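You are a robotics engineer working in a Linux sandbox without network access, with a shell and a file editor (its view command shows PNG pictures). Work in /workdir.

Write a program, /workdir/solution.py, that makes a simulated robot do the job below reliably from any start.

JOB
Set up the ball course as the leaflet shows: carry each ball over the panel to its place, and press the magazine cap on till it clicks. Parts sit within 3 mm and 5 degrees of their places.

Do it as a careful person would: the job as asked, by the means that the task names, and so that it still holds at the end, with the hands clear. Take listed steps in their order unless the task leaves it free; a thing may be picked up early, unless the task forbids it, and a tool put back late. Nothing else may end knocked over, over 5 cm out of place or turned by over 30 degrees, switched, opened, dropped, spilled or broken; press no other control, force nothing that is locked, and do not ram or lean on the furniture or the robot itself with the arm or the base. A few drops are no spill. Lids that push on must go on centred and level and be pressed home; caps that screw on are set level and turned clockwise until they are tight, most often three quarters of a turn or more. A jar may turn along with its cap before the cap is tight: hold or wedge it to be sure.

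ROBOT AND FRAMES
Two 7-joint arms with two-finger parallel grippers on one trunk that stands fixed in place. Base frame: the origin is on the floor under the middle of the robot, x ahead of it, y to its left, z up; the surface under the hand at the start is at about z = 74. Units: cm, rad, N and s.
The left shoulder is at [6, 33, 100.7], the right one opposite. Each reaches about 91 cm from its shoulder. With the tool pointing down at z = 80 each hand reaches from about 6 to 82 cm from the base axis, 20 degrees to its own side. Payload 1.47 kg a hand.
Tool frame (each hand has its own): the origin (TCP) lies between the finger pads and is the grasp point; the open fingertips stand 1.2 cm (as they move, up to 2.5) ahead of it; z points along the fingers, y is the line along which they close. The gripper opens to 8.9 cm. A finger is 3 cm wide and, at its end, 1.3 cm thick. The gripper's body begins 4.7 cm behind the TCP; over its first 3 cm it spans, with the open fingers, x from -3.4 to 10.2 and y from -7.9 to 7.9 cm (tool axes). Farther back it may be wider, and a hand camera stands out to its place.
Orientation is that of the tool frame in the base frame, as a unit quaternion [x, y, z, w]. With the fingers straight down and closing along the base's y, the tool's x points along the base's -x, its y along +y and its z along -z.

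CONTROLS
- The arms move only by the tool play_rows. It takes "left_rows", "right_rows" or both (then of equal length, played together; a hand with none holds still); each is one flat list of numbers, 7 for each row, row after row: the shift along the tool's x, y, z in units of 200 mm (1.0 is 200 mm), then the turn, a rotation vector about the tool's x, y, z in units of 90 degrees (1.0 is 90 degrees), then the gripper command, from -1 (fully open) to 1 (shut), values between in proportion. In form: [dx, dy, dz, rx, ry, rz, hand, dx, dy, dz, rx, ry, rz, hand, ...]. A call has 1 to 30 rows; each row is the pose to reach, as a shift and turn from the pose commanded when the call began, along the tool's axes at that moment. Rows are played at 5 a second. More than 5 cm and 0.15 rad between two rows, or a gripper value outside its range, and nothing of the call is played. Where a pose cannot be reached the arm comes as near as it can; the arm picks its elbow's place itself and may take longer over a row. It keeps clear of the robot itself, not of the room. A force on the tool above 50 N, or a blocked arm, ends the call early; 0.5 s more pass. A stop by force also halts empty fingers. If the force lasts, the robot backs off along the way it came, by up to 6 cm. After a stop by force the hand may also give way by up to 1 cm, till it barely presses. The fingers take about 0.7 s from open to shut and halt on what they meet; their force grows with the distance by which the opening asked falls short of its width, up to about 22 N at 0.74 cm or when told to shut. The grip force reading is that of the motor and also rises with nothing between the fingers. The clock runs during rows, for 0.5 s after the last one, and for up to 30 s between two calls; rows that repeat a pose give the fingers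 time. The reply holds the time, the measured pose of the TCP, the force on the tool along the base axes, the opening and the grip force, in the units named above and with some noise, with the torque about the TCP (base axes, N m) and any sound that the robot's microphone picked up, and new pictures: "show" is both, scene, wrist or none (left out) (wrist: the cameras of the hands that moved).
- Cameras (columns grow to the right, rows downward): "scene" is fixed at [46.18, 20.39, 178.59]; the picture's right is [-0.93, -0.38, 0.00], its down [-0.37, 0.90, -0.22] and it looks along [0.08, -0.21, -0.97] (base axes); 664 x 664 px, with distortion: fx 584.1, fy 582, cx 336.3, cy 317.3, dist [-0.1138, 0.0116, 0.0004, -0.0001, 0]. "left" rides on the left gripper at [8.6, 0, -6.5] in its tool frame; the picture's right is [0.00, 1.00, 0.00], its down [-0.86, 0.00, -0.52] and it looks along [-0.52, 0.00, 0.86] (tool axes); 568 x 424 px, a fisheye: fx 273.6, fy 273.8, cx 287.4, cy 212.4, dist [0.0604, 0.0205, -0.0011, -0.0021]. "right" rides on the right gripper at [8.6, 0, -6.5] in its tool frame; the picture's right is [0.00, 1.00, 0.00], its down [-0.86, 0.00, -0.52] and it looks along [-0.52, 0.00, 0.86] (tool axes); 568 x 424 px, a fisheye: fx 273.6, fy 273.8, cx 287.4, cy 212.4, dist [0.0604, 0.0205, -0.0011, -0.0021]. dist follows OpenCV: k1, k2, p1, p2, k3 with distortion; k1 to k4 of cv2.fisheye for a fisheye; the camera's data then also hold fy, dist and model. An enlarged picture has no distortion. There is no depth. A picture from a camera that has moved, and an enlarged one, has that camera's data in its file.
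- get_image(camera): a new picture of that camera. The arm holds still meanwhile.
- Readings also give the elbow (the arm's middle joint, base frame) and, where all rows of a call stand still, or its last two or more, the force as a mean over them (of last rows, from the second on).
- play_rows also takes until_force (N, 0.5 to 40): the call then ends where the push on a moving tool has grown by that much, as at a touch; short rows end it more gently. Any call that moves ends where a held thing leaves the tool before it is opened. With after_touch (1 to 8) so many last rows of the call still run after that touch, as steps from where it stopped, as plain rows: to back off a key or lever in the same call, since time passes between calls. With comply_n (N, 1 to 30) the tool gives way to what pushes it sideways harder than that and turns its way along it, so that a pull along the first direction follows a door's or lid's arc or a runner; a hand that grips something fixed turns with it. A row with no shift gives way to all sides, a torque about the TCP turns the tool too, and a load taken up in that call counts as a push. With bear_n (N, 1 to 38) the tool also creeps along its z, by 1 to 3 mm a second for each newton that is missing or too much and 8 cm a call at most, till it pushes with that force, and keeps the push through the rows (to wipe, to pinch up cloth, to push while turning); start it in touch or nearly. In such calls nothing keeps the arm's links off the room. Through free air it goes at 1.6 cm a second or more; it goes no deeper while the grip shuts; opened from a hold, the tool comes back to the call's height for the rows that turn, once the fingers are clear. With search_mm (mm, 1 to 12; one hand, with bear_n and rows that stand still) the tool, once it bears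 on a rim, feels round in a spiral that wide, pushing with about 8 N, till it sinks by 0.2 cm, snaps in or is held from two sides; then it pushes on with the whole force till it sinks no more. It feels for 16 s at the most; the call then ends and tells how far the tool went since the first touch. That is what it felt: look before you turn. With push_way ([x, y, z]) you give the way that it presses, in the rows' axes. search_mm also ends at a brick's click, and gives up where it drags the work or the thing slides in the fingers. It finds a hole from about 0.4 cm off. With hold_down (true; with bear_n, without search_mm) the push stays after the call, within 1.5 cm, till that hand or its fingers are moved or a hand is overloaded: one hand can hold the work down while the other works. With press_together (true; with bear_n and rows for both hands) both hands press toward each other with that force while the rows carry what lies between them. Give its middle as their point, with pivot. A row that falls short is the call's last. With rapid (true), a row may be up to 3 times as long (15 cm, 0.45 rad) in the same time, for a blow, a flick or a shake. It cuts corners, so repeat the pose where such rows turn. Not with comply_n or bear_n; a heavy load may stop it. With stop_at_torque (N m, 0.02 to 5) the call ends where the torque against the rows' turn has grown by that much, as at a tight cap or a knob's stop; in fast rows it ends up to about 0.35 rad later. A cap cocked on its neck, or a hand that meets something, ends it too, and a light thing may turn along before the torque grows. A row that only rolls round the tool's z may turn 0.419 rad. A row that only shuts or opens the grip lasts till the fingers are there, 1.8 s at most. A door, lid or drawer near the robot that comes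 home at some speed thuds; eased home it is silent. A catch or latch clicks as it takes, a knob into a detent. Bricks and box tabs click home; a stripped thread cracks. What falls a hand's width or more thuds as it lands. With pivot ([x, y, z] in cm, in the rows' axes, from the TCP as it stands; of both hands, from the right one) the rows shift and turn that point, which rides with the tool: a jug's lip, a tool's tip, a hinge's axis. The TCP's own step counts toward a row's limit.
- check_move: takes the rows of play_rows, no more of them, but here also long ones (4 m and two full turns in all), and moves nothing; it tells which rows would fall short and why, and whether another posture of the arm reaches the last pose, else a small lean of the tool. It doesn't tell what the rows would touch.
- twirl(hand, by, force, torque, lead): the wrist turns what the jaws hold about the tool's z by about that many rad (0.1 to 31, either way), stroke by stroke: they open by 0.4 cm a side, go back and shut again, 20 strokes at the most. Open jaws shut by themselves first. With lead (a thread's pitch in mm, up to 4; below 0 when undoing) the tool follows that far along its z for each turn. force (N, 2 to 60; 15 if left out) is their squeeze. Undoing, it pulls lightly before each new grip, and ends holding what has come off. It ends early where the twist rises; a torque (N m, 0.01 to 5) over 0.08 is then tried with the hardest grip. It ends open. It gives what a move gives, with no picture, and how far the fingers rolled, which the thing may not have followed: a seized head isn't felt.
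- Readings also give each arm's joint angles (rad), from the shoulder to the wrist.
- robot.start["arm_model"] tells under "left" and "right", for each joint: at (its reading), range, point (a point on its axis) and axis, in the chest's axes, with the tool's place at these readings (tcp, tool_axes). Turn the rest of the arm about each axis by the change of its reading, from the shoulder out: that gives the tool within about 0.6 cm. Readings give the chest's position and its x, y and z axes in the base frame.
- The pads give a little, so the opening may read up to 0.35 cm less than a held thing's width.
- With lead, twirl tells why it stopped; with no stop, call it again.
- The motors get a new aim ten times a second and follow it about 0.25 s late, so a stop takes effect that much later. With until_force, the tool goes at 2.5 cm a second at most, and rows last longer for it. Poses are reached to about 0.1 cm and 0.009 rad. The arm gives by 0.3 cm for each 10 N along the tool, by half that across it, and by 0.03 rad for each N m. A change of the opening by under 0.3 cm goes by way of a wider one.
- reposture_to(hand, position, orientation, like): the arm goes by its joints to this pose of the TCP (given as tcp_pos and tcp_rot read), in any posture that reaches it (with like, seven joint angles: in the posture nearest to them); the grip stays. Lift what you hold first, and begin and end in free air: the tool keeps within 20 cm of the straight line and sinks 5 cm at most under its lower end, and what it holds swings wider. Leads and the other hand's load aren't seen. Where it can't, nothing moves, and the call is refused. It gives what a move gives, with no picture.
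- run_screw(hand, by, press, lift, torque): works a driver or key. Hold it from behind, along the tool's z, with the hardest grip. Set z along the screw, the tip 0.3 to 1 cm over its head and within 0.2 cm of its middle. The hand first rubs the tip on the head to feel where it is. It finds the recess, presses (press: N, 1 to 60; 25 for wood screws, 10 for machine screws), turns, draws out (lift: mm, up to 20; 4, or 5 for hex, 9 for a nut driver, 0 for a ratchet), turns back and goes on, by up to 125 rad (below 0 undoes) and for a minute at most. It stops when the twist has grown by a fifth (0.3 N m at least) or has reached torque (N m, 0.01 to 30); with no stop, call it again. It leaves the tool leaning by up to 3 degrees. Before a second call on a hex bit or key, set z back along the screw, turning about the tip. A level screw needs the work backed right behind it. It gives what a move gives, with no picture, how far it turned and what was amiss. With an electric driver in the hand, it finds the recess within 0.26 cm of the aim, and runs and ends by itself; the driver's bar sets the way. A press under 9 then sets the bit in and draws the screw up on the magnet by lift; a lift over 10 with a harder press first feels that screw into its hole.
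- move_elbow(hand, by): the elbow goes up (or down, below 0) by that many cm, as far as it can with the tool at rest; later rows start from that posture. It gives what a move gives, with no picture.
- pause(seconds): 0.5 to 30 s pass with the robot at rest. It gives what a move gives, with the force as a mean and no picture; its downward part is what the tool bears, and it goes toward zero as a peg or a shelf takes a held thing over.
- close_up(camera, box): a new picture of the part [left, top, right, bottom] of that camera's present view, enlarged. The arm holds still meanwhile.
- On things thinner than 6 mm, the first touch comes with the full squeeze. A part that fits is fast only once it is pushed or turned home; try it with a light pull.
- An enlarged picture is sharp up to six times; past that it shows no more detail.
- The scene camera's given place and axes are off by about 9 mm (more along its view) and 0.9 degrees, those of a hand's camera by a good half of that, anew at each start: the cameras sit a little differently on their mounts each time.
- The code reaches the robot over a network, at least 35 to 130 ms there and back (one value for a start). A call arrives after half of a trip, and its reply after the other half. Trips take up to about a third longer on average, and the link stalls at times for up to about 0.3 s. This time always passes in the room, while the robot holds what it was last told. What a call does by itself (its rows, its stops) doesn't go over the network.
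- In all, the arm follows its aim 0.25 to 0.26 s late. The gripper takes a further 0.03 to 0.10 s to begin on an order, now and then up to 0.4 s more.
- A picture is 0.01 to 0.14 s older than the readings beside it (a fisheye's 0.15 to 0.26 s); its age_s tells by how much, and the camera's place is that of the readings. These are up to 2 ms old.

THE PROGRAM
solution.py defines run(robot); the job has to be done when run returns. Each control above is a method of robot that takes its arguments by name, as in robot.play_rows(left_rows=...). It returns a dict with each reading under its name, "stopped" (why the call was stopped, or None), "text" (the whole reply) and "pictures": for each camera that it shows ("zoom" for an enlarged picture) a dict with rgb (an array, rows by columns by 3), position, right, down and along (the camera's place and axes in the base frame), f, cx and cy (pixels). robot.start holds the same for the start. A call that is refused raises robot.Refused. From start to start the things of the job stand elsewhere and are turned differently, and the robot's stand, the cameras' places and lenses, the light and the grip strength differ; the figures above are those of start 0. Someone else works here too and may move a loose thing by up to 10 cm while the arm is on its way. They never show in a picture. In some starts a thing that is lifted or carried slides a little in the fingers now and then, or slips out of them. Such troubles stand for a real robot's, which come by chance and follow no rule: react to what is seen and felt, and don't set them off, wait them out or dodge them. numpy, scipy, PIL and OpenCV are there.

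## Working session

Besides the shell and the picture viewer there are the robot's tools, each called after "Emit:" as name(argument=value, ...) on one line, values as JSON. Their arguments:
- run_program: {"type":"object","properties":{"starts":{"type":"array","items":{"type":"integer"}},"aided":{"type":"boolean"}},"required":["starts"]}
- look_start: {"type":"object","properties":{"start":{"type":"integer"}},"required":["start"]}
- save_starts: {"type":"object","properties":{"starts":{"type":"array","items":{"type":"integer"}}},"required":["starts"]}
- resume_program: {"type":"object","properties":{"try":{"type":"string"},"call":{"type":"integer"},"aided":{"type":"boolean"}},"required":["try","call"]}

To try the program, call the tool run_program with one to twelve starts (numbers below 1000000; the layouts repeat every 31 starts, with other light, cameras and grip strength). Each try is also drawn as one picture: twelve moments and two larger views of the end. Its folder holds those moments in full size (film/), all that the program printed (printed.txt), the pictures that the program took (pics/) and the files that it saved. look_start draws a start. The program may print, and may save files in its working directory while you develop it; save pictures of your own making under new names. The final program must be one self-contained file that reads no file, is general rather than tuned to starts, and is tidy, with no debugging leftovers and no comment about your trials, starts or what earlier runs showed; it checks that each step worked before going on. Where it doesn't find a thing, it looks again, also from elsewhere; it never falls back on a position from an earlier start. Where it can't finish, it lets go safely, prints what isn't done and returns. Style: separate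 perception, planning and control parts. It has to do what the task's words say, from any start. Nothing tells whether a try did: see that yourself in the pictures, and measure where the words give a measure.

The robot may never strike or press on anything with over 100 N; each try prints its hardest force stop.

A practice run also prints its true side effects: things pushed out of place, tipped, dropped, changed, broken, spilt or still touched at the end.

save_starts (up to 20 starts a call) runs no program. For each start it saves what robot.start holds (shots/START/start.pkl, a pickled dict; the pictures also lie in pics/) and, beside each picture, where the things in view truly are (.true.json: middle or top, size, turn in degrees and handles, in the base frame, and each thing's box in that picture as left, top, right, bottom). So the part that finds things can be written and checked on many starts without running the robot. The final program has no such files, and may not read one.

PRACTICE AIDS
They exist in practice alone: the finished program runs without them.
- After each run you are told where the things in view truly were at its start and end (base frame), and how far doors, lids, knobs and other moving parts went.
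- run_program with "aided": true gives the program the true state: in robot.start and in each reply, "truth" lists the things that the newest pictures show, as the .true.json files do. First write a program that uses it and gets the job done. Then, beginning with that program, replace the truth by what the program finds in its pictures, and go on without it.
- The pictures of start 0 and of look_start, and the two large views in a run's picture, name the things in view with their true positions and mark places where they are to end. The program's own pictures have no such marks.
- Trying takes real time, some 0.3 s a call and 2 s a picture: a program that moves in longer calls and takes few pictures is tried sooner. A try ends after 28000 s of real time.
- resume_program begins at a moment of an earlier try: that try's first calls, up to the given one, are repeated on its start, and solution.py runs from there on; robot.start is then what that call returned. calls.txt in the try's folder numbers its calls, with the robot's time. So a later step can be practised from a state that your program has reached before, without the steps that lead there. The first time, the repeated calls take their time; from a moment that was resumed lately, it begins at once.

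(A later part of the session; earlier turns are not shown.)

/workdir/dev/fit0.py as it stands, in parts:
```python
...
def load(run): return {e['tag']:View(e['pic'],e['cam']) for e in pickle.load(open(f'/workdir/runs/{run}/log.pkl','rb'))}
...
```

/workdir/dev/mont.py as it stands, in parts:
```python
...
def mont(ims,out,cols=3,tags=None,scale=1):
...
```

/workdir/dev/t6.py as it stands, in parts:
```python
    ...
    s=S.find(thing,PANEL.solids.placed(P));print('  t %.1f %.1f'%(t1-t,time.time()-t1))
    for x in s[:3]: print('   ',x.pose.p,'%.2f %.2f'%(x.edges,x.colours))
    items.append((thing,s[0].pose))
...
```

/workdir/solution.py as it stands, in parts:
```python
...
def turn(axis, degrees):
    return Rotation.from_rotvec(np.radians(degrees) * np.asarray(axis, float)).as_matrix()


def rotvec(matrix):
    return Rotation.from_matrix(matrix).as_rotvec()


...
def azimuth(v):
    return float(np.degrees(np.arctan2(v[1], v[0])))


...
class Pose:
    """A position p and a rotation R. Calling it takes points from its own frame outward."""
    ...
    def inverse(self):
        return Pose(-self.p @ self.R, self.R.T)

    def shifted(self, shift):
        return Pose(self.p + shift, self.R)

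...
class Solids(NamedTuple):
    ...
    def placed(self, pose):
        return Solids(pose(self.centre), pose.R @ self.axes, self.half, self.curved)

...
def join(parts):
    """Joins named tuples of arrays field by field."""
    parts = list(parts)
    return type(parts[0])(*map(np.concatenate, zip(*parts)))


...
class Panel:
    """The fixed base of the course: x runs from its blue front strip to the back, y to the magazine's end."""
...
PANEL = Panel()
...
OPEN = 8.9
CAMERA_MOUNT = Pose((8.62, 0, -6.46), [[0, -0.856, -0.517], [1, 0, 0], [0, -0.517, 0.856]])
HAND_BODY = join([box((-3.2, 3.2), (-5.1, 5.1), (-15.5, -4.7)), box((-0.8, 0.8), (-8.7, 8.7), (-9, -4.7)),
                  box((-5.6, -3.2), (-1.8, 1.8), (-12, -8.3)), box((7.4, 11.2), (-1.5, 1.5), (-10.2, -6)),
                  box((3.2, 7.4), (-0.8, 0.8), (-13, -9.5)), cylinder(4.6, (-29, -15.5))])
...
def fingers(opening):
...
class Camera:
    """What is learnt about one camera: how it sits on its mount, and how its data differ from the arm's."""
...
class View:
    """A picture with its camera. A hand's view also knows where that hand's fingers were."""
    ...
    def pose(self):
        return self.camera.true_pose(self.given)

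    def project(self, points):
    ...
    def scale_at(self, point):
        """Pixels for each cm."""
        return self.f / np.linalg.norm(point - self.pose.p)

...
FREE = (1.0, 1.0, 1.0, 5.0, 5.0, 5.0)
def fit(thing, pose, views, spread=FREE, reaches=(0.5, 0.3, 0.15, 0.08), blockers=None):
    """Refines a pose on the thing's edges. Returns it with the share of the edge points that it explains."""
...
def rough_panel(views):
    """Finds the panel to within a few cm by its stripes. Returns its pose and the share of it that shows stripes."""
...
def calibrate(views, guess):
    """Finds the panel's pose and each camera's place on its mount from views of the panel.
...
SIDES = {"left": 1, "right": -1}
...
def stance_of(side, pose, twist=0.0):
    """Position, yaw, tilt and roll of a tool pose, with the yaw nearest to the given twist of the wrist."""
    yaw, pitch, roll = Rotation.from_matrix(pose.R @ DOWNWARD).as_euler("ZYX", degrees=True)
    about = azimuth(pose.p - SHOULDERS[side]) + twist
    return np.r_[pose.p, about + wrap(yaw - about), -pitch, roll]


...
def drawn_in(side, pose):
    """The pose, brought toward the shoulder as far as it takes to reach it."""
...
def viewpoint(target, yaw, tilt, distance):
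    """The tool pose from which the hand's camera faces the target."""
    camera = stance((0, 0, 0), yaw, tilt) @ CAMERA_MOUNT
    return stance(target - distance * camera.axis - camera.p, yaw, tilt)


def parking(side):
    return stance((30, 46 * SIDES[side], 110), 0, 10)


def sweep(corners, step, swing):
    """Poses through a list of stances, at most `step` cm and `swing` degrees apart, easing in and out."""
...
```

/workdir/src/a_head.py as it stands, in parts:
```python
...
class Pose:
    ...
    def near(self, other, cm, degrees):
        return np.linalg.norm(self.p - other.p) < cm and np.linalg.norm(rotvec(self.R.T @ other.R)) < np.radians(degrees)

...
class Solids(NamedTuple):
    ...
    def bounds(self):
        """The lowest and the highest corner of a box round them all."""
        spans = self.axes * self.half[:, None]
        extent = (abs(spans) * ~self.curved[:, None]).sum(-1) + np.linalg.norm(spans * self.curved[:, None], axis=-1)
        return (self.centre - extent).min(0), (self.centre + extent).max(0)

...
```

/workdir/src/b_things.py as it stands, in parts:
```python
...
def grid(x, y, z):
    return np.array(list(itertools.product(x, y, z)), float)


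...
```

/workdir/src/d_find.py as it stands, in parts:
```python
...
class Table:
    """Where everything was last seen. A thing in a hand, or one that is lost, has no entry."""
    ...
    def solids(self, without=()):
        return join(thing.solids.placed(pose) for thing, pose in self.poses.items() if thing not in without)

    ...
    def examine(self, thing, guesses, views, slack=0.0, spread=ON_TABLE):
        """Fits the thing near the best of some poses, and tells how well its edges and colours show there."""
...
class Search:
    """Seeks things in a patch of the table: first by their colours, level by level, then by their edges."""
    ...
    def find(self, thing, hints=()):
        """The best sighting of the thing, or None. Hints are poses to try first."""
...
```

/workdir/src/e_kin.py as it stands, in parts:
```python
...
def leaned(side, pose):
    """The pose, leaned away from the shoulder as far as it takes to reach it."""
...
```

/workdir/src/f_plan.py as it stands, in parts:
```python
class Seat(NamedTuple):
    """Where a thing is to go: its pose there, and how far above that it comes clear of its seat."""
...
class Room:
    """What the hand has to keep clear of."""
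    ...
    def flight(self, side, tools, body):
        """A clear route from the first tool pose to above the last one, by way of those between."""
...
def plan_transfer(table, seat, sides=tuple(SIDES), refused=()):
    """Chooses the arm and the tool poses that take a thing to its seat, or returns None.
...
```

```bash
cd /workdir && cat > src/g_control.py <<'EOF'


# ======================================================================================
# Control
# ======================================================================================

class Setback(Exception):
    """Something did not go as planned; the step may be tried again."""


class Rig:
    """The robot's arms and cameras, with their latest readings."""
    PACES = {"quick": (9.0, 18.0), "steady": (4.5, 7.8), "slow": (2.0, 4.0), "feel": (0.45, 1.5), "creep": (0.15, 1.0)}

    def __init__(self, robot):
        self.robot, self.readings = robot, dict(robot.start)
        self.cameras = {name: Camera(name) for name in ("scene", *SIDES)}
        self.asked_opening = dict.fromkeys(SIDES, OPEN)

    def tool(self, side):
        return Pose(self.readings[side + "_tcp_pos"], Rotation.from_quat(self.readings[side + "_tcp_rot"]).as_matrix())

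    def opening(self, side):
        return self.readings[side + "_opening"]

    def force(self, side):
        return np.array(self.readings[side + "_ft_force"])

    def stance(self, side):
        return stance_of(side, self.tool(side), SIDES[side] * np.degrees(self.readings[side + "_joint angles"][6]))

    def view(self, camera, picture):
        if camera in SIDES:
            return View(picture, self.cameras[camera], self.tool(camera), self.opening(camera))
        return View(picture, self.cameras[camera])

    def start_views(self):
        return [self.view(name, picture) for name, picture in self.robot.start["pictures"].items()]

    def look(self, camera):
        return self.view(camera, self.robot.get_image(camera=camera)["pictures"][camera])

    def close_up(self, side, points, margin=1.0):
        """An enlarged view of the points from a hand's camera."""
        eye = self.tool(side) @ CAMERA_MOUNT
        wide = View({**self.robot.start["pictures"][side], "position": eye.p, **dict(zip(("right", "down", "along"), eye.R.T))}, Camera(side))
        pixels = wide.project(points)
        half = np.clip(np.ptp(pixels, axis=0).max() / 2 + margin * wide.scale_at(points.mean(0)), 48, 170)
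        middle = np.clip((pixels.min(0) + pixels.max(0)) / 2, half, wide.size - half)
        frame = [int(edge) for edge in (*(middle - half), *(middle + half))]
        return self.view(side, self.robot.close_up(camera=side, box=frame)["pictures"]["zoom"])

    def play(self, steps, **options):
        """Plays rows given for each hand as poses in its present tool frame."""
        length, rows = max(map(len, steps.values())), {}
        for side, poses in steps.items():
            grip = float(np.clip(1 - 2 * self.asked_opening[side] / OPEN, -1, 1))
            poses = poses + poses[-1:] * (length - len(poses))
            rows[side + "_rows"] = [float(v) for p in poses for v in (*p.p / 20, *rotvec(p.R) / (np.pi / 2), grip)]
        reply = self.robot.play_rows(**rows, **options)
        self.readings.update(reply)
        return reply

    def move(self, routes, pace="steady", rest=2, **options):
        """Takes each given hand through its list of poses and lets it come to rest. Returns the last reply."""
        paths = {side: sweep([self.stance(side)] + [stance_of(side, p) for p in poses], *self.PACES[pace])
                 for side, poses in routes.items()}
        paths = {side: poses + poses[-1:] * rest for side, poses in paths.items()}
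        if pace == "quick":
            options["rapid"] = True
        while True:
            steps = {side: [self.tool(side).inverse() @ p for p in poses[:30]] for side, poses in paths.items()}
            overturned = [i for poses in steps.values() for i, p in enumerate(poses) if np.linalg.norm(rotvec(p.R)) > 2.8]
            count = max(1, min(overturned + [30]))
            reply = self.play({side: poses[:count] for side, poses in steps.items()}, **options)
            paths = {side: poses[count:] for side, poses in paths.items() if poses[count:]}
            if reply["stopped"] or not paths:
                return reply

    def set_fingers(self, side, opening):
        self.asked_opening[side] = opening
        return self.play({side: [Pose()] * 2})
EOF
cat > dev/rec.py <<'EOF'


# ---- development recorder ----
import pickle, time
class _Rec:
    def __init__(s, robot):
        s.r = robot; s.start = robot.start; s.Refused = robot.Refused; s.f = open('rec.pkl', 'wb'); s.n = 0
        pickle.dump(dict(robot.start), s.f)
    def __getattr__(s, name):
        def call(**k):
            try: out = getattr(s.r, name)(**k)
            except s.Refused as e:
                pickle.dump((name, k, {'refused': str(e)}), s.f); s.f.flush(); raise
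            s.n += 1; s.last = out
            pickle.dump((name, k, dict(out)), s.f); s.f.flush()
            return out
        return call
_run = run
def run(robot):
    t = time.time(); c = time.process_time()
    try: _run(_Rec(robot))
    finally: print('real %.0f cpu %.0f' % (time.time() - t, time.process_time() - c))
EOF
cat > dev/e5.py <<'EOF'

np.set_printoptions(suppress=True,precision=2,linewidth=200)
def perr(a,b): return '%s %s'%((a.p-b.p)*10,rotvec(a.R@b.R.T)*1000)
class Job:
    def __init__(self,robot):
        self.rig=Rig(robot)
    def survey(self):
        rig=self.rig
        C=rough_panel(rig.start_views())[0]; guess=C; C=C.p
        rig.play({s:[Pose((0,0,min(-0.01,rig.tool(s).p[2]-110)*k/2)) for k in (1,2)] for s in SIDES},rapid=True)
        views=[];zooms=[]
        def go(routes):
            rig.move(routes,'quick',rest=3)
            if DBG:
                for s,p in routes.items(): print('  go',s,perr(rig.tool(s),p[-1]))
        for off,yaw,tilt,d in (((-8,24,0),0,33,46),((4,34,0),25,50,48)):
            go({s:[drawn_in(s,viewpoint(C+np.multiply(off,(1,k,1)),yaw*k,tilt,d))] for s,k in SIDES.items()})
            views+=[rig.look(s) for s in SIDES]
        for s,o in(('right','left'),('left','right')):
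            for yaw in (40,-95):
                go({s:[drawn_in(s,viewpoint(C+[0,2*SIDES[s],3],yaw*SIDES[s],35,33))],**({o:[parking(o)]} if yaw==40 else {})})
                views.append(rig.look(s)); zooms.append(rig.close_up(s,C+grid((-8,8),(-17,17),[3])))
        go({'left':[parking('left')]})
        views.append(rig.look('scene'))
        P,ok=calibrate(views+zooms,guess)
        print('panel',P.p,len(ok))
        if DBG:
          for v in views[:-1]+zooms:
            p,q=fit(PANEL,P,[v],FREE,(.2,.1,.08,.08)); print('  ',v.camera.name,v.size,perr(p@Pose(3*Z),P@Pose(3*Z)))
        self.table=tab=Table(P)
        S=Search(tab,views,P.p[:2]+[8,-8],(42,62))
        for thing in (LEAFLET,BINDER,BALL_RACK,PLATE,PARTS_RACK)+PARTS[1:]:
            hints=[tab.poses[PLATE]@Pose((7*s,0,-.8),turn(Z,90+90*s)) for s in(-1,1)] if thing is PARTS_RACK else []
            tab.poses[thing]=S.find(thing,hints).pose
    def fly(self,side,tools,body,without,pace):
        rig=self.rig;room=Room(self.table,without)
        route=room.flight(side,[rig.tool(side)]+tools[:-1]+tools[-1:],body)
        return rig.move({side:route+tools[-1:]*(without is not None)},pace)
    def transfer(self,seat,put):
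        rig,tab,thing=self.rig,self.table,seat.thing
        plan=plan_transfer(tab,seat);side=plan.side
        print('==',thing,side,'%.1f'%plan.cost,stance_of(side,plan.pick.tool),stance_of(side,plan.place.tool),'t',rig.readings['clock'])
        other='left' if side=='right' else 'right'
        if not rig.tool(other).near(parking(other),3,10): self.fly(other,[parking(other)],[HAND_BODY,fingers(OPEN)],None,'quick')
        rig.asked_opening[side]=plan.pick.opening;body=[HAND_BODY,fingers(plan.pick.opening)]
        self.fly(side,[plan.pick.tool],body,None,'quick')
        wide=rig.look(side);old=tab.poses[thing]
        s=tab.examine(thing,[old],[wide],1.0);print('  hover',perr(s.pose,old),'%.2f %.2f'%s[1:])
        if s.edges<.4:
            s=Search(tab,[wide],old.p[:2],(14,14)).find(thing);print('  MOVED',s.pose.p,s[1:]);tab.poses[thing]=s.pose
            return self.transfer(seat,put)
        pick=plan.pick.tool.shifted(s.pose.p-old.p) if isinstance(thing,Ball) else s.pose@old.inverse()@plan.pick.tool
        top=thing.solids.placed(s.pose).bounds()[1][2]
        pre=pick.shifted((top+1.5-join(body).placed(pick).bounds()[0][2])*Z)
        rig.move({side:[pre]},'steady');print('  pre',perr(rig.tool(side),pre))
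        z=rig.close_up(side,s.pose(thing.skin))
        s2=tab.examine(thing,[s.pose],[z],.5);print('  zoom',perr(s2.pose,s.pose),'%.2f %.2f'%s2[1:],s2.pose.p)
        s3=tab.examine(thing,[s2.pose],[z],0,FREE);print('  free',perr(s3.pose,s2.pose),'%.2f'%s3.edges)
        pick=pick.shifted(s2.pose.p-s.pose.p) if isinstance(thing,Ball) else s2.pose@s.pose.inverse()@pick
        r=rig.move({side:[pick]},'feel',rest=1,until_force=6);print('  down',perr(rig.tool(side),pick),r['stopped'])
        r=rig.set_fingers(side,0);print('  shut',rig.opening(side),r[side+'_gripper_force'],rig.force(side))
        grip=rig.tool(side).inverse()@s2.pose
        if isinstance(thing,Ball): grip=Pose(grip.p,plan.place.tool.R.T)
        else:
            g0=plan.place.tool.inverse()@seat.pose
            spin=azimuth((grip.R.T@g0.R)[:,0]); grip=grip@Pose(R=turn(Z,180*round(spin/180) if thing is PLATE else spin))
        del tab.poses[thing]
        r=rig.move({side:[rig.tool(side).shifted(3*Z)]},'slow',rest=0);print('  lift',rig.opening(side),r['stopped'],rig.force(side))
        body=[HAND_BODY,fingers(thing.width),thing.solids.placed(grip)]
        pre=(seat.pose@grip.inverse()).shifted((seat.depth+1.5)*Z)
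        via=[Pose(tab.panel((0,2,0))*[1,1,0]+pre.p*Z,pre.R)] if isinstance(thing,Ball) else []
        r=self.fly(side,via+[pre],body,thing,'steady');print('  carried',rig.opening(side),r['stopped'],perr(rig.tool(side),pre))
        if rig.opening(side)<thing.width-.5: print(r['text']);rig.look(side);rig.look('scene');raise Setback
        t=rig.tool(side);z=rig.close_up(side,(t@grip)(thing.skin))
        h=tab.examine(thing,[t@grip],[z],.5,FREE);g2=t.inverse()@h.pose
        print('  in hand',perr(g2,grip),'%.2f %.2f'%h[1:],g2.p)
        if thing is not PLATE: grip=Pose(g2.p,grip.R) if isinstance(thing,Ball) else g2
        goal=seat.pose@grip.inverse()
        pre=goal.shifted((seat.depth+.5)*Z);rig.move({side:[pre]},'slow');print('  aim',perr(rig.tool(side),pre))
        put(side,goal,grip)
        now=rig.tool(side)@grip;print('  put',perr(now,seat.pose),rig.force(side),rig.readings[side+'_torque'])
        rig.set_fingers(side,plan.place.opening)
        up=rig.tool(side).shifted(7*Z);rig.move({side:[leaned(side,up)]},'slow')
        z=rig.close_up(side,now(thing.skin))
        if thing not in(BLACK,WHITE,RED):
            h=tab.examine(thing,[now],[z],.5,FREE);print('  check',perr(h.pose,seat.pose),'%.2f %.2f'%h[1:]);tab.poses[thing]=Pose(seat.pose.p*[1,1,0]+h.pose.p*Z,seat.pose.R)
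DBG=True
def run(robot):
    job=Job(robot);job.survey();rig=job.rig;tab=job.table;P=tab.panel
    def say(r): print('   ',r['stopped'],{k:v for k,v in r.items() if 'sound' in k or 'heard' in k})
    def push(extra,force):
        def put(side,goal,grip):
            r=rig.move({side:[goal.shifted(-extra*Z)]},'feel',rest=0,until_force=force);say(r)
        return put
    def cap(side,goal,grip):
        r=rig.move({side:[goal.shifted(-1.5*Z)]},'creep',rest=0,until_force=5);say(r);print('    touch',perr(rig.tool(side),goal),rig.force(side))
        for k in range(5):
            r=rig.move({side:[rig.tool(side).shifted(-.2*Z)]},'creep',rest=1);say(r);print('    press',perr(rig.tool(side),goal),rig.force(side))
            if rig.force(side)[2]>28: break
        print(r['text'])
    job.transfer(Seat(PLATE,P@Pose(3*Z),4),push(.3,8))
    job.transfer(Seat(TUBE,P@Pose(Panel.TUBE_MOUTH-2.5*Z),2.5),push(.8,8))
    for b in(BLACK,WHITE,RED): job.transfer(Seat(b,tab.poses[TUBE].shifted(13.6*Z),1),push(0,5))
    job.transfer(Seat(CAP,tab.poses[TUBE].shifted(11*Z),1.2),cap)
    job.transfer(Seat(SHORT_STAND,P@Pose(Panel.NEAR_MOUTH-2.3*Z),2.3),push(.8,8))
    job.transfer(Seat(TALL_STAND,P@Pose(Panel.FAR_MOUTH-2.3*Z),2.3),push(.8,8))
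    job.transfer(Seat(ORANGE,tab.poses[SHORT_STAND].shifted(8.2*Z),.5),push(0,5))
    job.transfer(Seat(GREEN,tab.poses[TALL_STAND].shifted(12.2*Z),.5),push(0,5))
    for s in SIDES: job.fly(s,[parking(s)],[HAND_BODY,fingers(OPEN)],None,'quick')
EOF
cat src/[a-g]_*.py dev/e5.py dev/rec.py > solution.py; python3 -c "import ast;ast.parse(open('solution.py').read())"
```

```text
(no output)
```

Emit:
run_program(starts=[102], aided=true)

```text
start 102: the program ran to its end; ended at 277 s after 173 calls; force stops 0; side effects: none; picture: runs/010_start102/film.png
truly, at the start (base frame, cm): magazine tube middle [55.9, 25.0, 80.1], turned 135.0 degrees; tall ball stand middle [47.2, 18.5, 79.4], turned 96.0 degrees; short ball stand middle [65.8, 36.7, 77.4], turned -57.0 degrees; hurdle plate middle [37.2, 8.4, 79.0], turned -90.0 degrees; practice ball middle [63.4, -38.4, 75.9], turned 139.0 degrees; practice ball middle [69.2, -6.0, 75.9], turned -139.0 degrees; practice ball middle [41.8, -10.8, 75.9], turned 61.0 degrees; practice ball middle [71.1, -26.7, 75.9], turned -114.0 degrees; practice ball middle [31.9, -3.3, 75.9], turned -158.0 degrees; magazine cap middle [47.3, 32.9, 74.9], turned 165.0 degrees; parts rack middle [37.2, 15.4, 75.3], turned -90.0 degrees; ball rack middle [51.5, -28.5, 74.5], turned -90.0 degrees
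truly, at the end (base frame, cm): magazine tube middle [55.5, 11.5, 83.7], turned 123.0 degrees; tall ball stand middle [59.5, -11.0, 82.8], turned 83.0 degrees; short ball stand middle [51.5, -11.0, 80.8], turned -134.0 degrees; hurdle plate middle [55.2, 0.0, 83.1], turned -180.0 degrees; practice ball middle [55.3, 11.5, 79.5], turned -149.0 degrees; practice ball middle [55.6, 11.6, 83.3], turned -146.0 degrees; practice ball middle [55.3, 11.5, 87.1], turned 92.0 degrees; practice ball middle [59.5, -11.0, 89.6], turned -104.0 degrees; practice ball middle [51.5, -11.0, 85.6], turned -178.0 degrees; magazine cap middle [55.5, 11.5, 89.9], turned 143.0 degrees
8.57  20.01  -0.    -0.02] t 203.9
  hover [-0.08  0.32 -0.  ] [  -0.1    -0.01 -534.91] 0.91 0.98
  pre [ 0.13 -0.87  0.21] [ 6.38  0.79 -1.86]
  zoom [ 0.25 -0.54 -0.  ] [  -0.18   -0.09 -292.75] 0.72 1.04 [47.22 18.51 74.  ]
  free [-0.46 -0.69 -0.18] [-5.82  3.3  -1.34] 0.77
  down [-0.22 -0.75 -0.27] [-5.45 -1.51  0.16] None
  shut 4.22 24.5 [-0.8 -0.2  0.2]
  lift 4.22 None [ 0.1  0.5 -0.6]
  carried 4.22 None [-0.17  0.34 -1.24] [1.67 1.66 4.66]
  in hand [-1.53  0.05  0.22] [  5.12  -8.06 -13.54] 0.78 0.99 [-0.08 -0.11 11.29]
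  aim [ 0.07 -0.56  0.73] [-0.12 -1.85 -0.24]
    stopped in row 10 (right hand): the force on the tool changed by as much as was asked; the commanded pose now lies on the row's line, as far along as the tool got {}
  put [3.13 1.   0.83] [ 3.18 -9.39  1.78] [1.1 0.7 0. ] [0.11, -0.13, -0.01]
  check [-0.15 -0.57  0.75] [-1.98  1.81 -2.04] 0.86 0.93
== orange ball right 0.9 [31.82 -3.25 77.41 50.   -0.    0.  ] [ 51.52 -10.99  87.1   30.01  -0.01  -0.02] t 231.2
  hover [ 1.48  0.49 -0.  ] [   0.     -0.   -805.95] 1.00 1.00
  pre [-0.    0.63 -0.81] [-1.81 -0.85  0.95]
  zoom [-0.06 -0.47 -0.  ] [-0.   0.  -0.3] 1.00 0.99 [31.96 -3.25 75.9 ]
  free [-0. -0. -0.] [-0.08 -0.06  0.01] 1.00
  down [-0.95 -0.4   0.22] [-1.81 -0.85  0.95] None
  shut 3.75 25.2 [-0.1  0.3 -0.1]
  lift 3.75 None [ 0.4 -0.7 -1. ]
  carried 3.75 None [-0.03 -0.3  -0.21] [ 1.52  4.49 -2.12]
  in hand [ 0.03 -0.62 -0.55] [-2.38 -0.19 -1.04] 0.92 0.96 [ 0.1  -0.03  1.49]
  aim [0.18 1.35 1.23] [-1.31 -0.41  4.19]
    None {}
  put [1.91 0.17 0.43] [ 1.14 -1.83 -4.05] [0.  0.4 2.2] [0.0, -0.04, 0.01]
  check [-0.19  0.06 -0.46] [ 1.46 -2.39 -4.09] 1.00 1.00
== green ball right 0.9 [ 71.23 -26.89  77.41  10.    -0.     0.  ] [ 59.52 -10.99  91.09  20.01  -0.    -0.02] t 251.7
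  hover [-0.55  2.25 -0.  ] [   -0.      -0.   -1206.49] 1.00 0.98
  pre [1.17 0.13 3.69] [-5.8  -2.52 -0.28]
  zoom [-0.41 -0.85  0.  ] [0. 0. 0.] 1.00 1.00 [ 71.13 -26.75  75.9 ]
  free [0.01 0.   0.02] [-0.19  0.06 -0.22] 1.00
  down [-0.92 -1.93  1.11] [ 2.34 -3.81 -0.28] None
  shut 3.75 25.2 [ 0.  -0.5  0.4]
  lift 3.75 None [-0.4 -0.8 -0.4]
  carried 3.75 None [ 0.26 -0.62 -0.69] [-0.08  4.04 -1.84]
  in hand [ 0.57  1.78 -0.23] [ 0.86 -0.37  1.77] 0.84 0.96 [0.17 0.01 1.62]
  aim [ 0.5  -0.29  0.44] [0.27 2.08 6.38]
    None {}
  put [-0.4   1.52  0.34] [ 0.62  0.1  -1.84] [0.1 0.  1.3] [0.01, 0.02, 0.0]
  check [-0.04 -0.41 -0.06] [ 0.81 -0.46 -1.92] 1.00 1.00
real 370 cpu 28
```

```bash
cd /workdir && head -n 125 runs/010_start102/printed.txt | cut -c1-210
```

```text
  go left [-0.15 -0.8   0.57] [ 2.49  2.05 -1.35]
  go right [-0.55  0.    0.77] [-10.51  -1.78   7.31]
  go left [0.89 0.51 0.25] [ 1.77 -2.92  0.22]
  go right [ 0.19 -0.61 -0.45] [5.08 2.86 2.49]
  go right [-0.    0.22  1.71] [ 0.14 -3.72 -5.61]
  go left [0.4 0.  0.3] [-2.34  6.26  3.81]
  go right [ 1.57  1.41 -1.59] [1.66 1.96 0.85]
  go left [-3.9  -1.02 -1.39] [ 0.78 -4.78 -2.98]
  go right [ 3.3 -1.5  1.4] [-2.52  2.27  5.8 ]
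  go left [1.27 0.29 1.21] [-0.37  0.55 -0.44]
  go left [-0.7 -2.  -0.4] [ 3.99 -1.72  0.35]
panel [55.51  0.01 74.  ] 13
   left [568 424] [ 0.78  0.08 -0.37] [-6.55 -6.05  1.61]
   right [568 424] [ 0.85  1.29 -2.24] [ 2.28 -1.75  1.17]
   left [568 424] [-0.33  0.23  0.09] [-4.98 -2.74 -2.5 ]
   right [568 424] [ 0.7   1.32 -1.63] [2.68 1.75 1.99]
   right [568 424] [ 0.43  0.06 -0.28] [ 1.28 -0.51  0.82]
   right [568 424] [-0.36  0.36 -0.17] [ 0.49 -6.31 -0.19]
   left [568 424] [ 0.17  0.43 -0.19] [-0.71 -3.31 -0.46]
   left [568 424] [ 0.58 -0.43 -0.02] [-1.32 -3.31 -0.18]
   right [568 568] [-0.23 -0.11 -0.14] [1.91 2.05 0.75]
   right [568 568] [ 0.1  -0.12  0.1 ] [ 0.17 -2.89 -0.07]
   left [568 568] [ 0.   -0.17 -0.02] [-0.25 -0.84 -0.28]
   left [568 568] [-0.08  0.18  0.2 ] [-0.27  0.09 -0.42]
== hurdle plate right 0.1 [37.22  8.45 82.77 90.12 -0.    0.01] [55.51  0.01 84.97  0.01  0.   -0.02] t 24.4
  hover [ 0.21  0.22 -0.  ] [-0.    0.13 -3.13] 0.89 0.90
  pre [-1.02  1.58  0.21] [ 0.   -3.18 -1.71]
  zoom [ 0.37 -0.53 -0.  ] [ 0.03 -0.07  2.87] 0.93 0.90 [37.28  8.42 74.8 ]
  free [ 0.15  0.07 -0.48] [14.27 -2.02  1.16] 1.00
  down [-1.78  1.41 -0.07] [-0.03  5.37  1.08] None
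  shut 0.59 24.6 [-1.  -0.2 -0.2]
  lift 0.59 None [-0.9 -0.8 -1.2]
  carried 0.59 None [-0.84  0.89  1.4 ] [ 1.77 -1.97  2.66]
  in hand [-1.44 -1.88  1.19] [ 2.08 -7.79 -2.41] 0.95 0.90 [-0.29 -0.01  8.07]
  aim [ 0.56 -0.41 -1.2 ] [ 1.77 -1.97  2.66]
    stopped in row 4 (right hand): the force on the tool changed by as much as was asked; the commanded pose now lies on the row's line, as far along as the tool got {}
  put [ 1.22  0.79 40.2 ] [ 3.77 -1.97  2.66] [0.4 0.3 0. ] [0.0, -0.03, 0.04]
  check [ 7.84  0.08 16.3 ] [  -0.54 -331.18    4.4 ] 1.00 0.70
== tube left 0.0 [ 55.87  25.04  85.11 -14.69  -0.01   0.01] [ 55.51  11.51  88.4  -19.99   0.01  -0.02] t 61.3
  hover [ 0.29 -0.26 -0.  ] [-0.11  0.04 48.92] 0.70 0.86
  pre [ 0.61  0.02 -0.26] [ 1.62 -2.33 -2.84]
  zoom [-0.07  0.15 -0.  ] [-0.08  0.12 49.41] 0.50 1.32 [55.89 25.03 74.  ]
  free [-0.43 -0.3   0.29] [ -2.9    3.   -36.33] 0.72
  down [ 0.17 -0.64 -0.28] [ 1.91 -0.41 -0.13] None
  shut 4.64 24.5 [ 0.  -0.3  0.9]
  lift 4.64 None [ 0.6 -0.2  0.4]
  carried 4.64 None [ 0.87  0.74 -1.27] [ 0.31 -0.25  5.03]
  in hand [ 0.13  1.61 -0.88] [-10.94  -0.69 -31.21] 0.62 0.79 [-0.03  0.04 11.03]
  aim [-0.27 -0.7   1.21] [ 3.72 -0.23 -4.18]
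    stopped in row 9 (left hand): the force on the tool changed by as much as was asked; the commanded pose now lies on the row's line, as far along as the tool got {}
  put [ 0.14 -0.14  3.81] [-2.18  0.88  3.67] [-0.6  0.3  1.1] [0.02, 0.01, 0.0]
  check [0.34 0.27 3.7 ] [-2.85 -0.78 -4.47] 0.66 0.45
== black ball right 1.4 [ 63.41 -38.57  77.41 -30.    -0.     0.  ] [55.39 11.41 92.77 40.02  5.99 -0.02] t 84.5
  hover [ 0.2   0.97 -0.  ] [   0.     -0.   1086.08] 1.00 0.91
  pre [-1.36  0.57  1.89] [ 1.41 -2.45  1.62]
  zoom [-0.31  0.52 -0.  ] [  0.     0.   430.49] 0.98 1.00 [ 63.4  -38.43  75.9 ]
  free [-0.46  0.28 -0.73] [ 0.19 -0.16  1.42] 0.98
  down [ 0.95  0.56 -0.39] [ 1.41 -2.45  1.62] None
  shut 3.77 25.1 [-0.4 -0.7  0.4]
  lift 3.77 None [ 0.2  0.4 -0.9]
  carried 3.77 None [ 1.69  2.01 -0.07] [-1.16 -0.1  -2.02]
  in hand [-0.84 -0.94  0.05] [1.38 2.3  0.76] 0.97 0.93 [-0.18  0.03  1.51]
  aim [-0.35 -1.41 -0.41] [-3.03 -0.78 -2.12]
    None {}
  put [-0.84  0.04 -0.4 ] [-3.1  -0.91  0.44] [0. 0. 0.] [-0.02, 0.01, -0.04]
== white ball left 1.8 [ 68.85  -5.93  77.34 -10.    18.     0.  ] [ 55.51  11.51  92.77 -19.99   0.01  -0.02] t 109.1
  hover [-0.35  0.54 -0.  ] [  -0.      0.   -233.92] 1.00 0.07
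  pre [ 2.74  0.52 -1.11] [-4.71  0.11 -0.56]
  zoom [-0.82  0.05 -0.  ] [ -0.    0.  -60.1] 1.00 0.00 [69.19 -5.95 75.9 ]
  free [-0.07  0.   -0.16] [-0.02  0.01 -0.01] 1.00
  down [-1.04 -2.53 -0.16] [ 3.65  1.37 -1.31] None
  shut 3.76 24.8 [0.4 0.  0.5]
  lift 3.76 None [-0.1  0.3  0.6]
  carried 3.76 None [ 1.14 -0.46  0.44] [-2.97  2.77  0.84]
  in hand [ 0.37  2.43 -0.08] [8.24 3.45 5.55] 0.76 0.00 [ 0.09 -0.01  1.51]
  aim [-0.14  0.73 -0.18] [5.25 3.35 0.84]
    None {}
  put [-0.49  0.47 -1.58] [-4.01 -3.14 -1.13] [ 0.2 -0.4  0.1] [-0.03, -0.01, 0.02]
== red ball left 1.2 [ 41.79 -10.85  77.41 -50.    -0.     0.  ] [ 55.51  11.51  92.77 -19.99   0.01  -0.02] t 133.6
  hover [ 1.28  0.82 -0.  ] [   0.     -0.   1088.94] 1.00 1.00
  pre [ 0.9   1.03 -0.31] [ 2.78 -3.5  -0.95]
  zoom [-0.91 -0.05 -0.  ] [ 0.   -0.   76.11] 1.00 1.00 [ 41.83 -10.77  75.9 ]
  free [-0.02  0.04 -0.08] [-0.29  0.01 -0.1 ] 1.00
  down [-1.1   1.08  0.11] [ 2.78 -3.5  -0.95] None
  shut 3.77 25.0 [ 0.3 -0.2  0.4]
  lift 3.77 None [-0.2 -0.3 -0.2]
  carried 3.77 None [-0.95 -0.01  2.14] [3.28 3.7  0.84]
  in hand [ 0.62  0.43 -0.08] [-1.12  0.95 -1.88] 0.95 0.97 [ 0.18 -0.02  1.5 ]
  aim [ 0.58  0.77 -0.89] [3.28 3.7  0.84]
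    None {}
  put [ 0.07 -1.11 -1.28] [ 1.55 -6.15 -1.12] [-0.6 -0.1 -0.6] [0.01, -0.03, -0.02]
== cap left 0.5 [47.36 33.09 76.53 -0.33 -0.   -0.  ] [ 55.51  11.51  91.2  -19.99   0.01  -0.02] t 153.5
  hover [ 0.01 -0.93 -0.  ] [  0.    0.  120.9] 0.71 1.00
  pre [1.12 0.17 2.33] [-2.2   3.87 -0.96]
  zoom [-0.7  -0.11  0.  ] [  0.    -0.01 -48.82] 0.74 0.94 [47.29 32.98 74.  ]
  free [0.63 0.07 0.73] [  1.13 -14.63   0.18] 0.82
  down [-0.68  1.98 -0.79] [-2.04  1.93  5.79] None
  shut 5.48 25.5 [ 0.8 -0.4  0.5]
  lift 5.48 None [-0.1  0.  -0.1]
  carried 5.48 None [ 0.48  0.1  -1.97] [5.93 0.32 5.02]
  in hand [ 0.2  -2.2  -0.33] [ -4.51 -14.99   1.17] 0.87 0.80 [ 0.08 -0.04  2.43]
  aim [-1.    0.28  1.07] [-2.2  -0.74 -4.06]
    stopped in row 14 (left hand): the force on the tool changed by as much as was asked; the commanded pose now lies on the row's line, as far along as the tool got {}
    touch [ 0.7  -0.02  5.07] [-1.85  1.21 -4.41] [0.  0.6 1.5]
    None {}
    press [0.7  0.08 4.67] [-2.2  -0.76 -4.41] [-1.2  0.9  6.3]
    None {}
    press [ 0.9  -0.52  4.17] [-2.21 -0.74 -2.09] [-0.9  1.5  9.3]
    None {}
    press [ 1.1  -0.12  3.97] [-4.52 -2.38 -4.42] [-2.   0.5 10.7]
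    None {'heard': 'snap'}
    press [ 1.3  -0.12  3.57] [-2.54 -2.71 -4.06] [-2.7  1.1 12.4]
    None {}
    press [ 1.8  -0.42  3.67] [-2.9  -4.68 -2.09] [-3.8  3.5 15.8]
clock: 177.8
left_tcp_pos: [55.57, 11.47, 91.46]
left_tcp_rot: [0.985, -0.174, 0.009, 0.002]
left_ft_force: [-3.8, 3.5, 15.8]
left_torque: [0.11, 0.09, 0.03]
left_opening: 5.48
left_gripper_force: 25.0
left_joint angles: [-1.819, -0.489, 2.077, 1.838, 0.487, 1.084, -0.271]
left_elbow: [14.27, 18.65, 125.47]
right_tcp_pos: [29.72, -45.85, 109.89]
right_tcp_rot: [0.996, -0.001, 0.086, -0.003]
```

View /workdir/runs/010_start102/film.png

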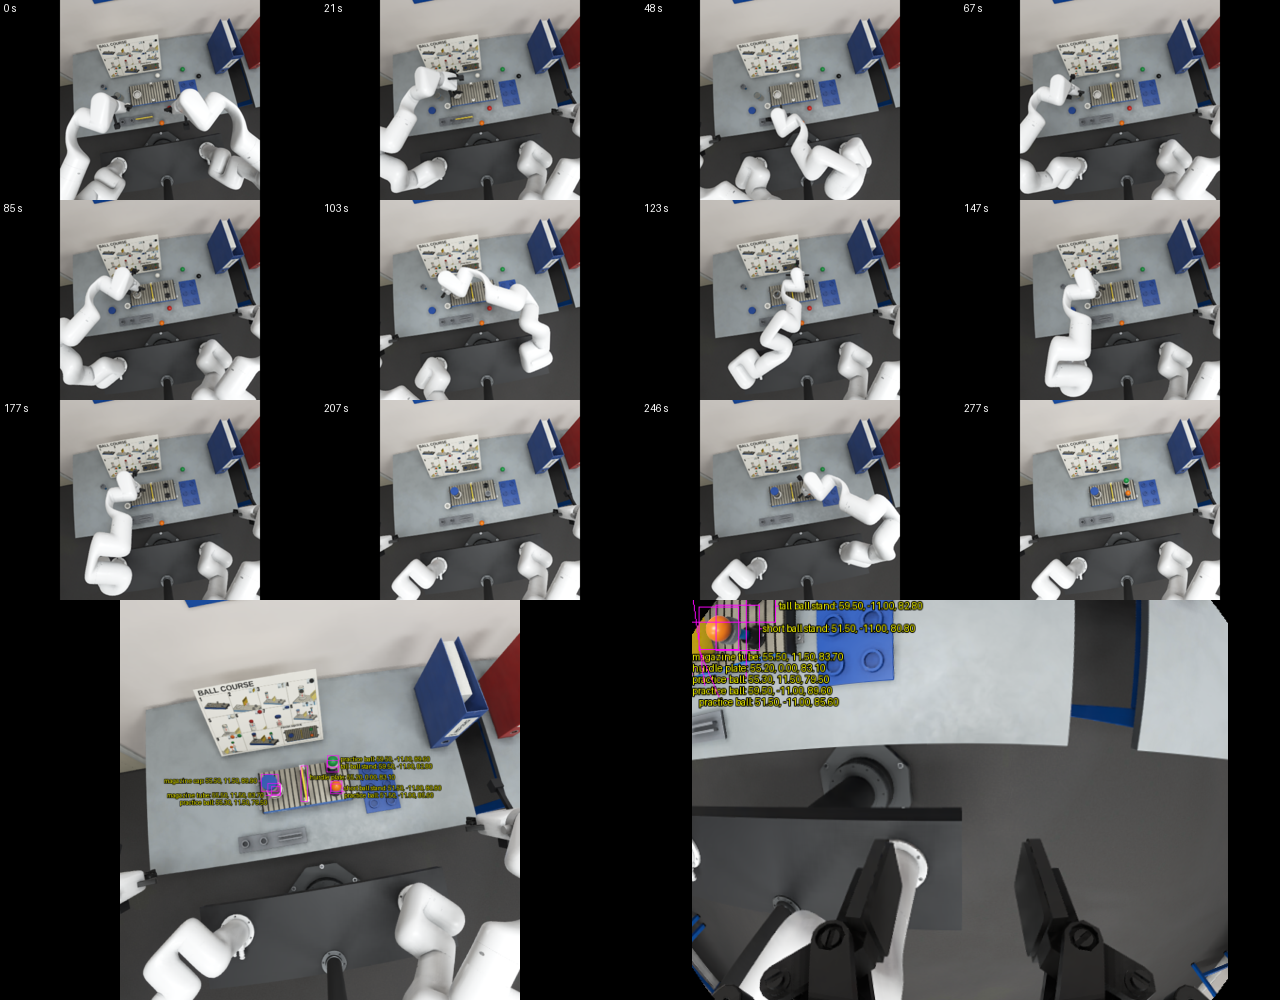

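```bash
cd /workdir && cat >> dev/common.py <<'EOF'
def loadrec(run):
    f=open(glob.glob(f'/workdir/runs/{run}*/rec.pkl')[0] if not os.path.exists(run) else run,'rb');start=pickle.load(f);L=[]
    while True:
        try: L.append(pickle.load(f))
        except Exception: return start,L
def recpics(L):
    return [(i,k,p) for i,(n,a,r) in enumerate(L) for k,p in (r.get('pictures') or {}).items()]
EOF
python3 - <<'EOF'
exec(open('/workdir/dev/common.py').read())
st,L=loadrec('010_start102');Pp=recpics(L)
print([(i,k[0]) for i,k,p in Pp])
sel=[Pp[j] for j in (15,16,19,20,23,24,25,26,27,28,31,32,35,36,39,40,47,48)]
mont([p['rgb'] for i,k,p in sel],'v/a.png',6,[i for i,k,p in sel],.55)
EOF
```

```text
[(3, 'l'), (4, 'r'), (6, 'l'), (7, 'r'), (9, 'r'), (10, 'z'), (12, 'r'), (13, 'z'), (15, 'l'), (16, 'z'), (18, 'l'), (19, 'z'), (21, 's'), (23, 'r'), (25, 'z'), (30, 'z'), (35, 'z'), (38, 'l'), (40, 'z'), (45, 'z'), (50, 'z'), (53, 'r'), (55, 'z'), (60, 'z'), (65, 'z'), (68, 'l'), (70, 'z'), (75, 'z'), (80, 'z'), (82, 'l'), (84, 'z'), (89, 'z'), (94, 'z'), (96, 'l'), (98, 'z'), (103, 'z'), (113, 'z'), (115, 'l'), (117, 'z'), (122, 'z'), (127, 'z'), (130, 'r'), (132, 'z'), (137, 'z'), (142, 'z'), (144, 'r'), (146, 'z'), (151, 'z'), (156, 'z'), (158, 'r'), (160, 'z'), (165, 'z'), (170, 'z')]
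```

View /workdir/v/a.png

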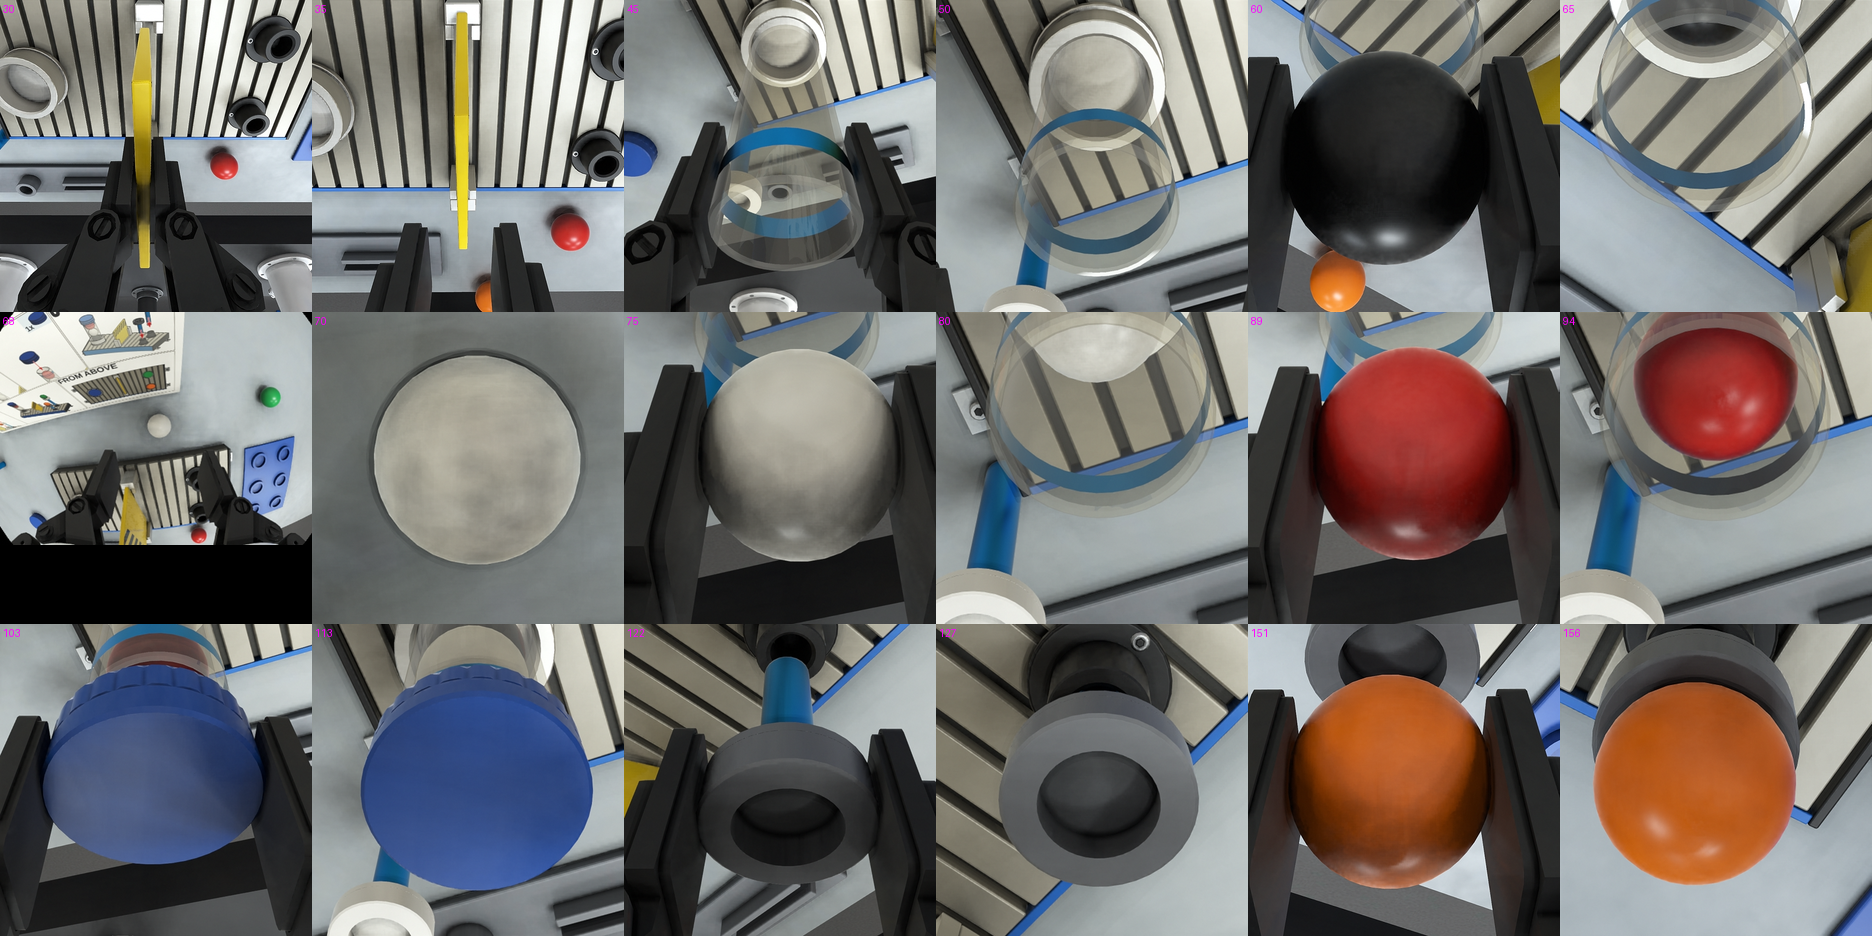

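```bash
cd /workdir && cat > dev/e6.py <<'EOF'

np.set_printoptions(suppress=True,precision=1,linewidth=200)
def run(robot):
    rig=Rig(robot)
    rig.move({s:[parking(s)] for s in SIDES},'quick')
    def e(s,t): return ((rig.tool(s)((0,0,8))-t((0,0,8)))*10).round(1).tolist()
    def shift(s,d,n=1,rest=2): 
        l=np.asarray(d)@rig.tool(s).R; rig.play({s:[Pose(l*(k+1)/n) for k in range(n)]+[Pose(l)]*rest})
    for s,p in (('right',(55,0,100)),('right',(62,-5,100)),('right',(50,5,100))):
        t=stance(p,0,5);rig.move({s:[t]},'steady');out=[e(s,t)]
        robot_p=robot.pause(seconds=1);rig.readings.update(robot_p);out.append(e(s,t));print('arrive',out)
        out=[]
        for k in range(5): shift(s,t((0,0,8))-rig.tool(s)((0,0,8)));out.append(e(s,t))
        print(' correct',out);out=[]
        for k in range(6): t=t.shifted(-.3*Z);shift(s,-.3*Z,2);out.append(e(s,t))
        print(' open descent',out);out=[]
        for k in range(6): t=t.shifted(-.3*Z);shift(s,(t((0,0,8))-rig.tool(s)((0,0,8)))*[.6,.6,1],2);out.append(e(s,t))
        print(' closed descent',out)
EOF
cat src/[a-g]_*.py dev/e6.py > solution.py
```

```text
(no output)
```

Emit:
run_program(starts=[102], aided=true)

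```text
start 102: the program ran to its end; ended at 86 s after 59 calls; force stops 0; side effects: none; picture: runs/011_start102/film.png
truly, at the start (base frame, cm): magazine tube middle [55.9, 25.0, 80.1], turned 135.0 degrees; tall ball stand middle [47.2, 18.5, 79.4], turned 96.0 degrees; short ball stand middle [65.8, 36.7, 77.4], turned -57.0 degrees; hurdle plate middle [37.2, 8.4, 79.0], turned -90.0 degrees; practice ball middle [63.4, -38.4, 75.9], turned 139.0 degrees; practice ball middle [69.2, -6.0, 75.9], turned -139.0 degrees; practice ball middle [41.8, -10.8, 75.9], turned 61.0 degrees; practice ball middle [71.1, -26.7, 75.9], turned -114.0 degrees; practice ball middle [31.9, -3.3, 75.9], turned -158.0 degrees; magazine cap middle [47.3, 32.9, 74.9], turned 165.0 degrees; parts rack middle [37.2, 15.4, 75.3], turned -90.0 degrees; ball rack middle [51.5, -28.5, 74.5], turned -90.0 degrees
truly, at the end (base frame, cm): magazine tube middle [55.9, 25.0, 80.1], turned 135.0 degrees; tall ball stand middle [47.2, 18.5, 79.4], turned 96.0 degrees; short ball stand middle [65.8, 36.7, 77.4], turned -57.0 degrees; hurdle plate middle [37.2, 8.4, 79.0], turned -90.0 degrees; practice ball middle [63.4, -38.4, 75.9], turned 139.0 degrees; practice ball middle [69.2, -6.0, 75.9], turned -139.0 degrees; practice ball middle [41.8, -10.8, 75.9], turned 61.0 degrees; practice ball middle [71.1, -26.7, 75.9], turned -114.0 degrees; practice ball middle [31.9, -3.3, 75.9], turned -158.0 degrees; magazine cap middle [47.3, 32.9, 74.9], turned 165.0 degrees; parts rack middle [37.2, 15.4, 75.3], turned -90.0 degrees; leaflet middle [83.6, 10.8, 87.3], turned -90.0 degrees; ball rack middle [51.5, -28.5, 74.5], turned -90.0 degrees
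arrive [[-0.0, 2.4, 0.4], [-0.1, 2.2, 0.4]]
 correct [[0.3, -0.5, 1.3], [-0.7, -0.3, 0.3], [-0.6, -0.3, -0.7], [0.3, -0.3, 0.3], [0.2, 0.6, 0.2]]
 open descent [[0.3, 0.7, -0.4], [0.3, 0.7, -0.4], [-0.0, -0.1, -0.4], [-0.0, 0.0, 0.0], [0.3, 0.5, -0.3], [0.1, 0.6, 0.2]]
 closed descent [[0.1, 0.2, -0.8], [0.2, 0.1, 0.3], [0.4, -0.9, -1.0], [0.2, 0.1, -0.1], [0.2, 0.1, 0.6], [0.3, 0.4, 0.7]]
arrive [[-0.7, -0.2, 0.0], [-0.8, 0.0, 0.1]]
 correct [[0.1, -0.4, 0.2], [0.3, 0.5, -1.0], [0.2, -0.1, 0.1], [0.1, -0.2, 0.1], [0.1, -0.2, 0.1]]
 open descent [[-0.7, 0.0, -0.4], [-0.1, 0.2, -0.4], [-0.3, -0.8, -0.9], [-0.2, -0.5, -0.2], [-0.4, -0.3, -0.6], [-0.7, 0.0, -0.2]]
 closed descent [[-0.5, 0.0, 0.5], [0.3, -0.1, -0.4], [-0.0, -0.2, -0.2], [0.2, 0.0, 0.4], [0.4, 0.1, 0.2], [-0.7, 0.3, -0.9]]
arrive [[0.4, -0.1, 0.8], [0.4, -0.2, 0.8]]
 correct [[-0.3, 0.2, -0.2], [-0.3, 0.2, -0.3], [0.4, -0.1, -0.3], [0.4, -0.1, -0.3], [0.6, 0.4, 0.6]]
 open descent [[0.6, 0.2, 1.2], [0.6, 0.3, 0.7], [0.8, 0.7, 0.7], [1.0, 0.8, 0.5], [0.8, 0.8, 0.8], [0.4, -0.6, 1.0]]
 closed descent [[0.4, 0.9, -0.1], [0.2, -0.4, -0.7], [0.3, 0.5, 0.2], [-0.0, 0.7, 0.0], [-0.0, -0.4, 0.3], [-0.2, -0.1, -0.1]]
```

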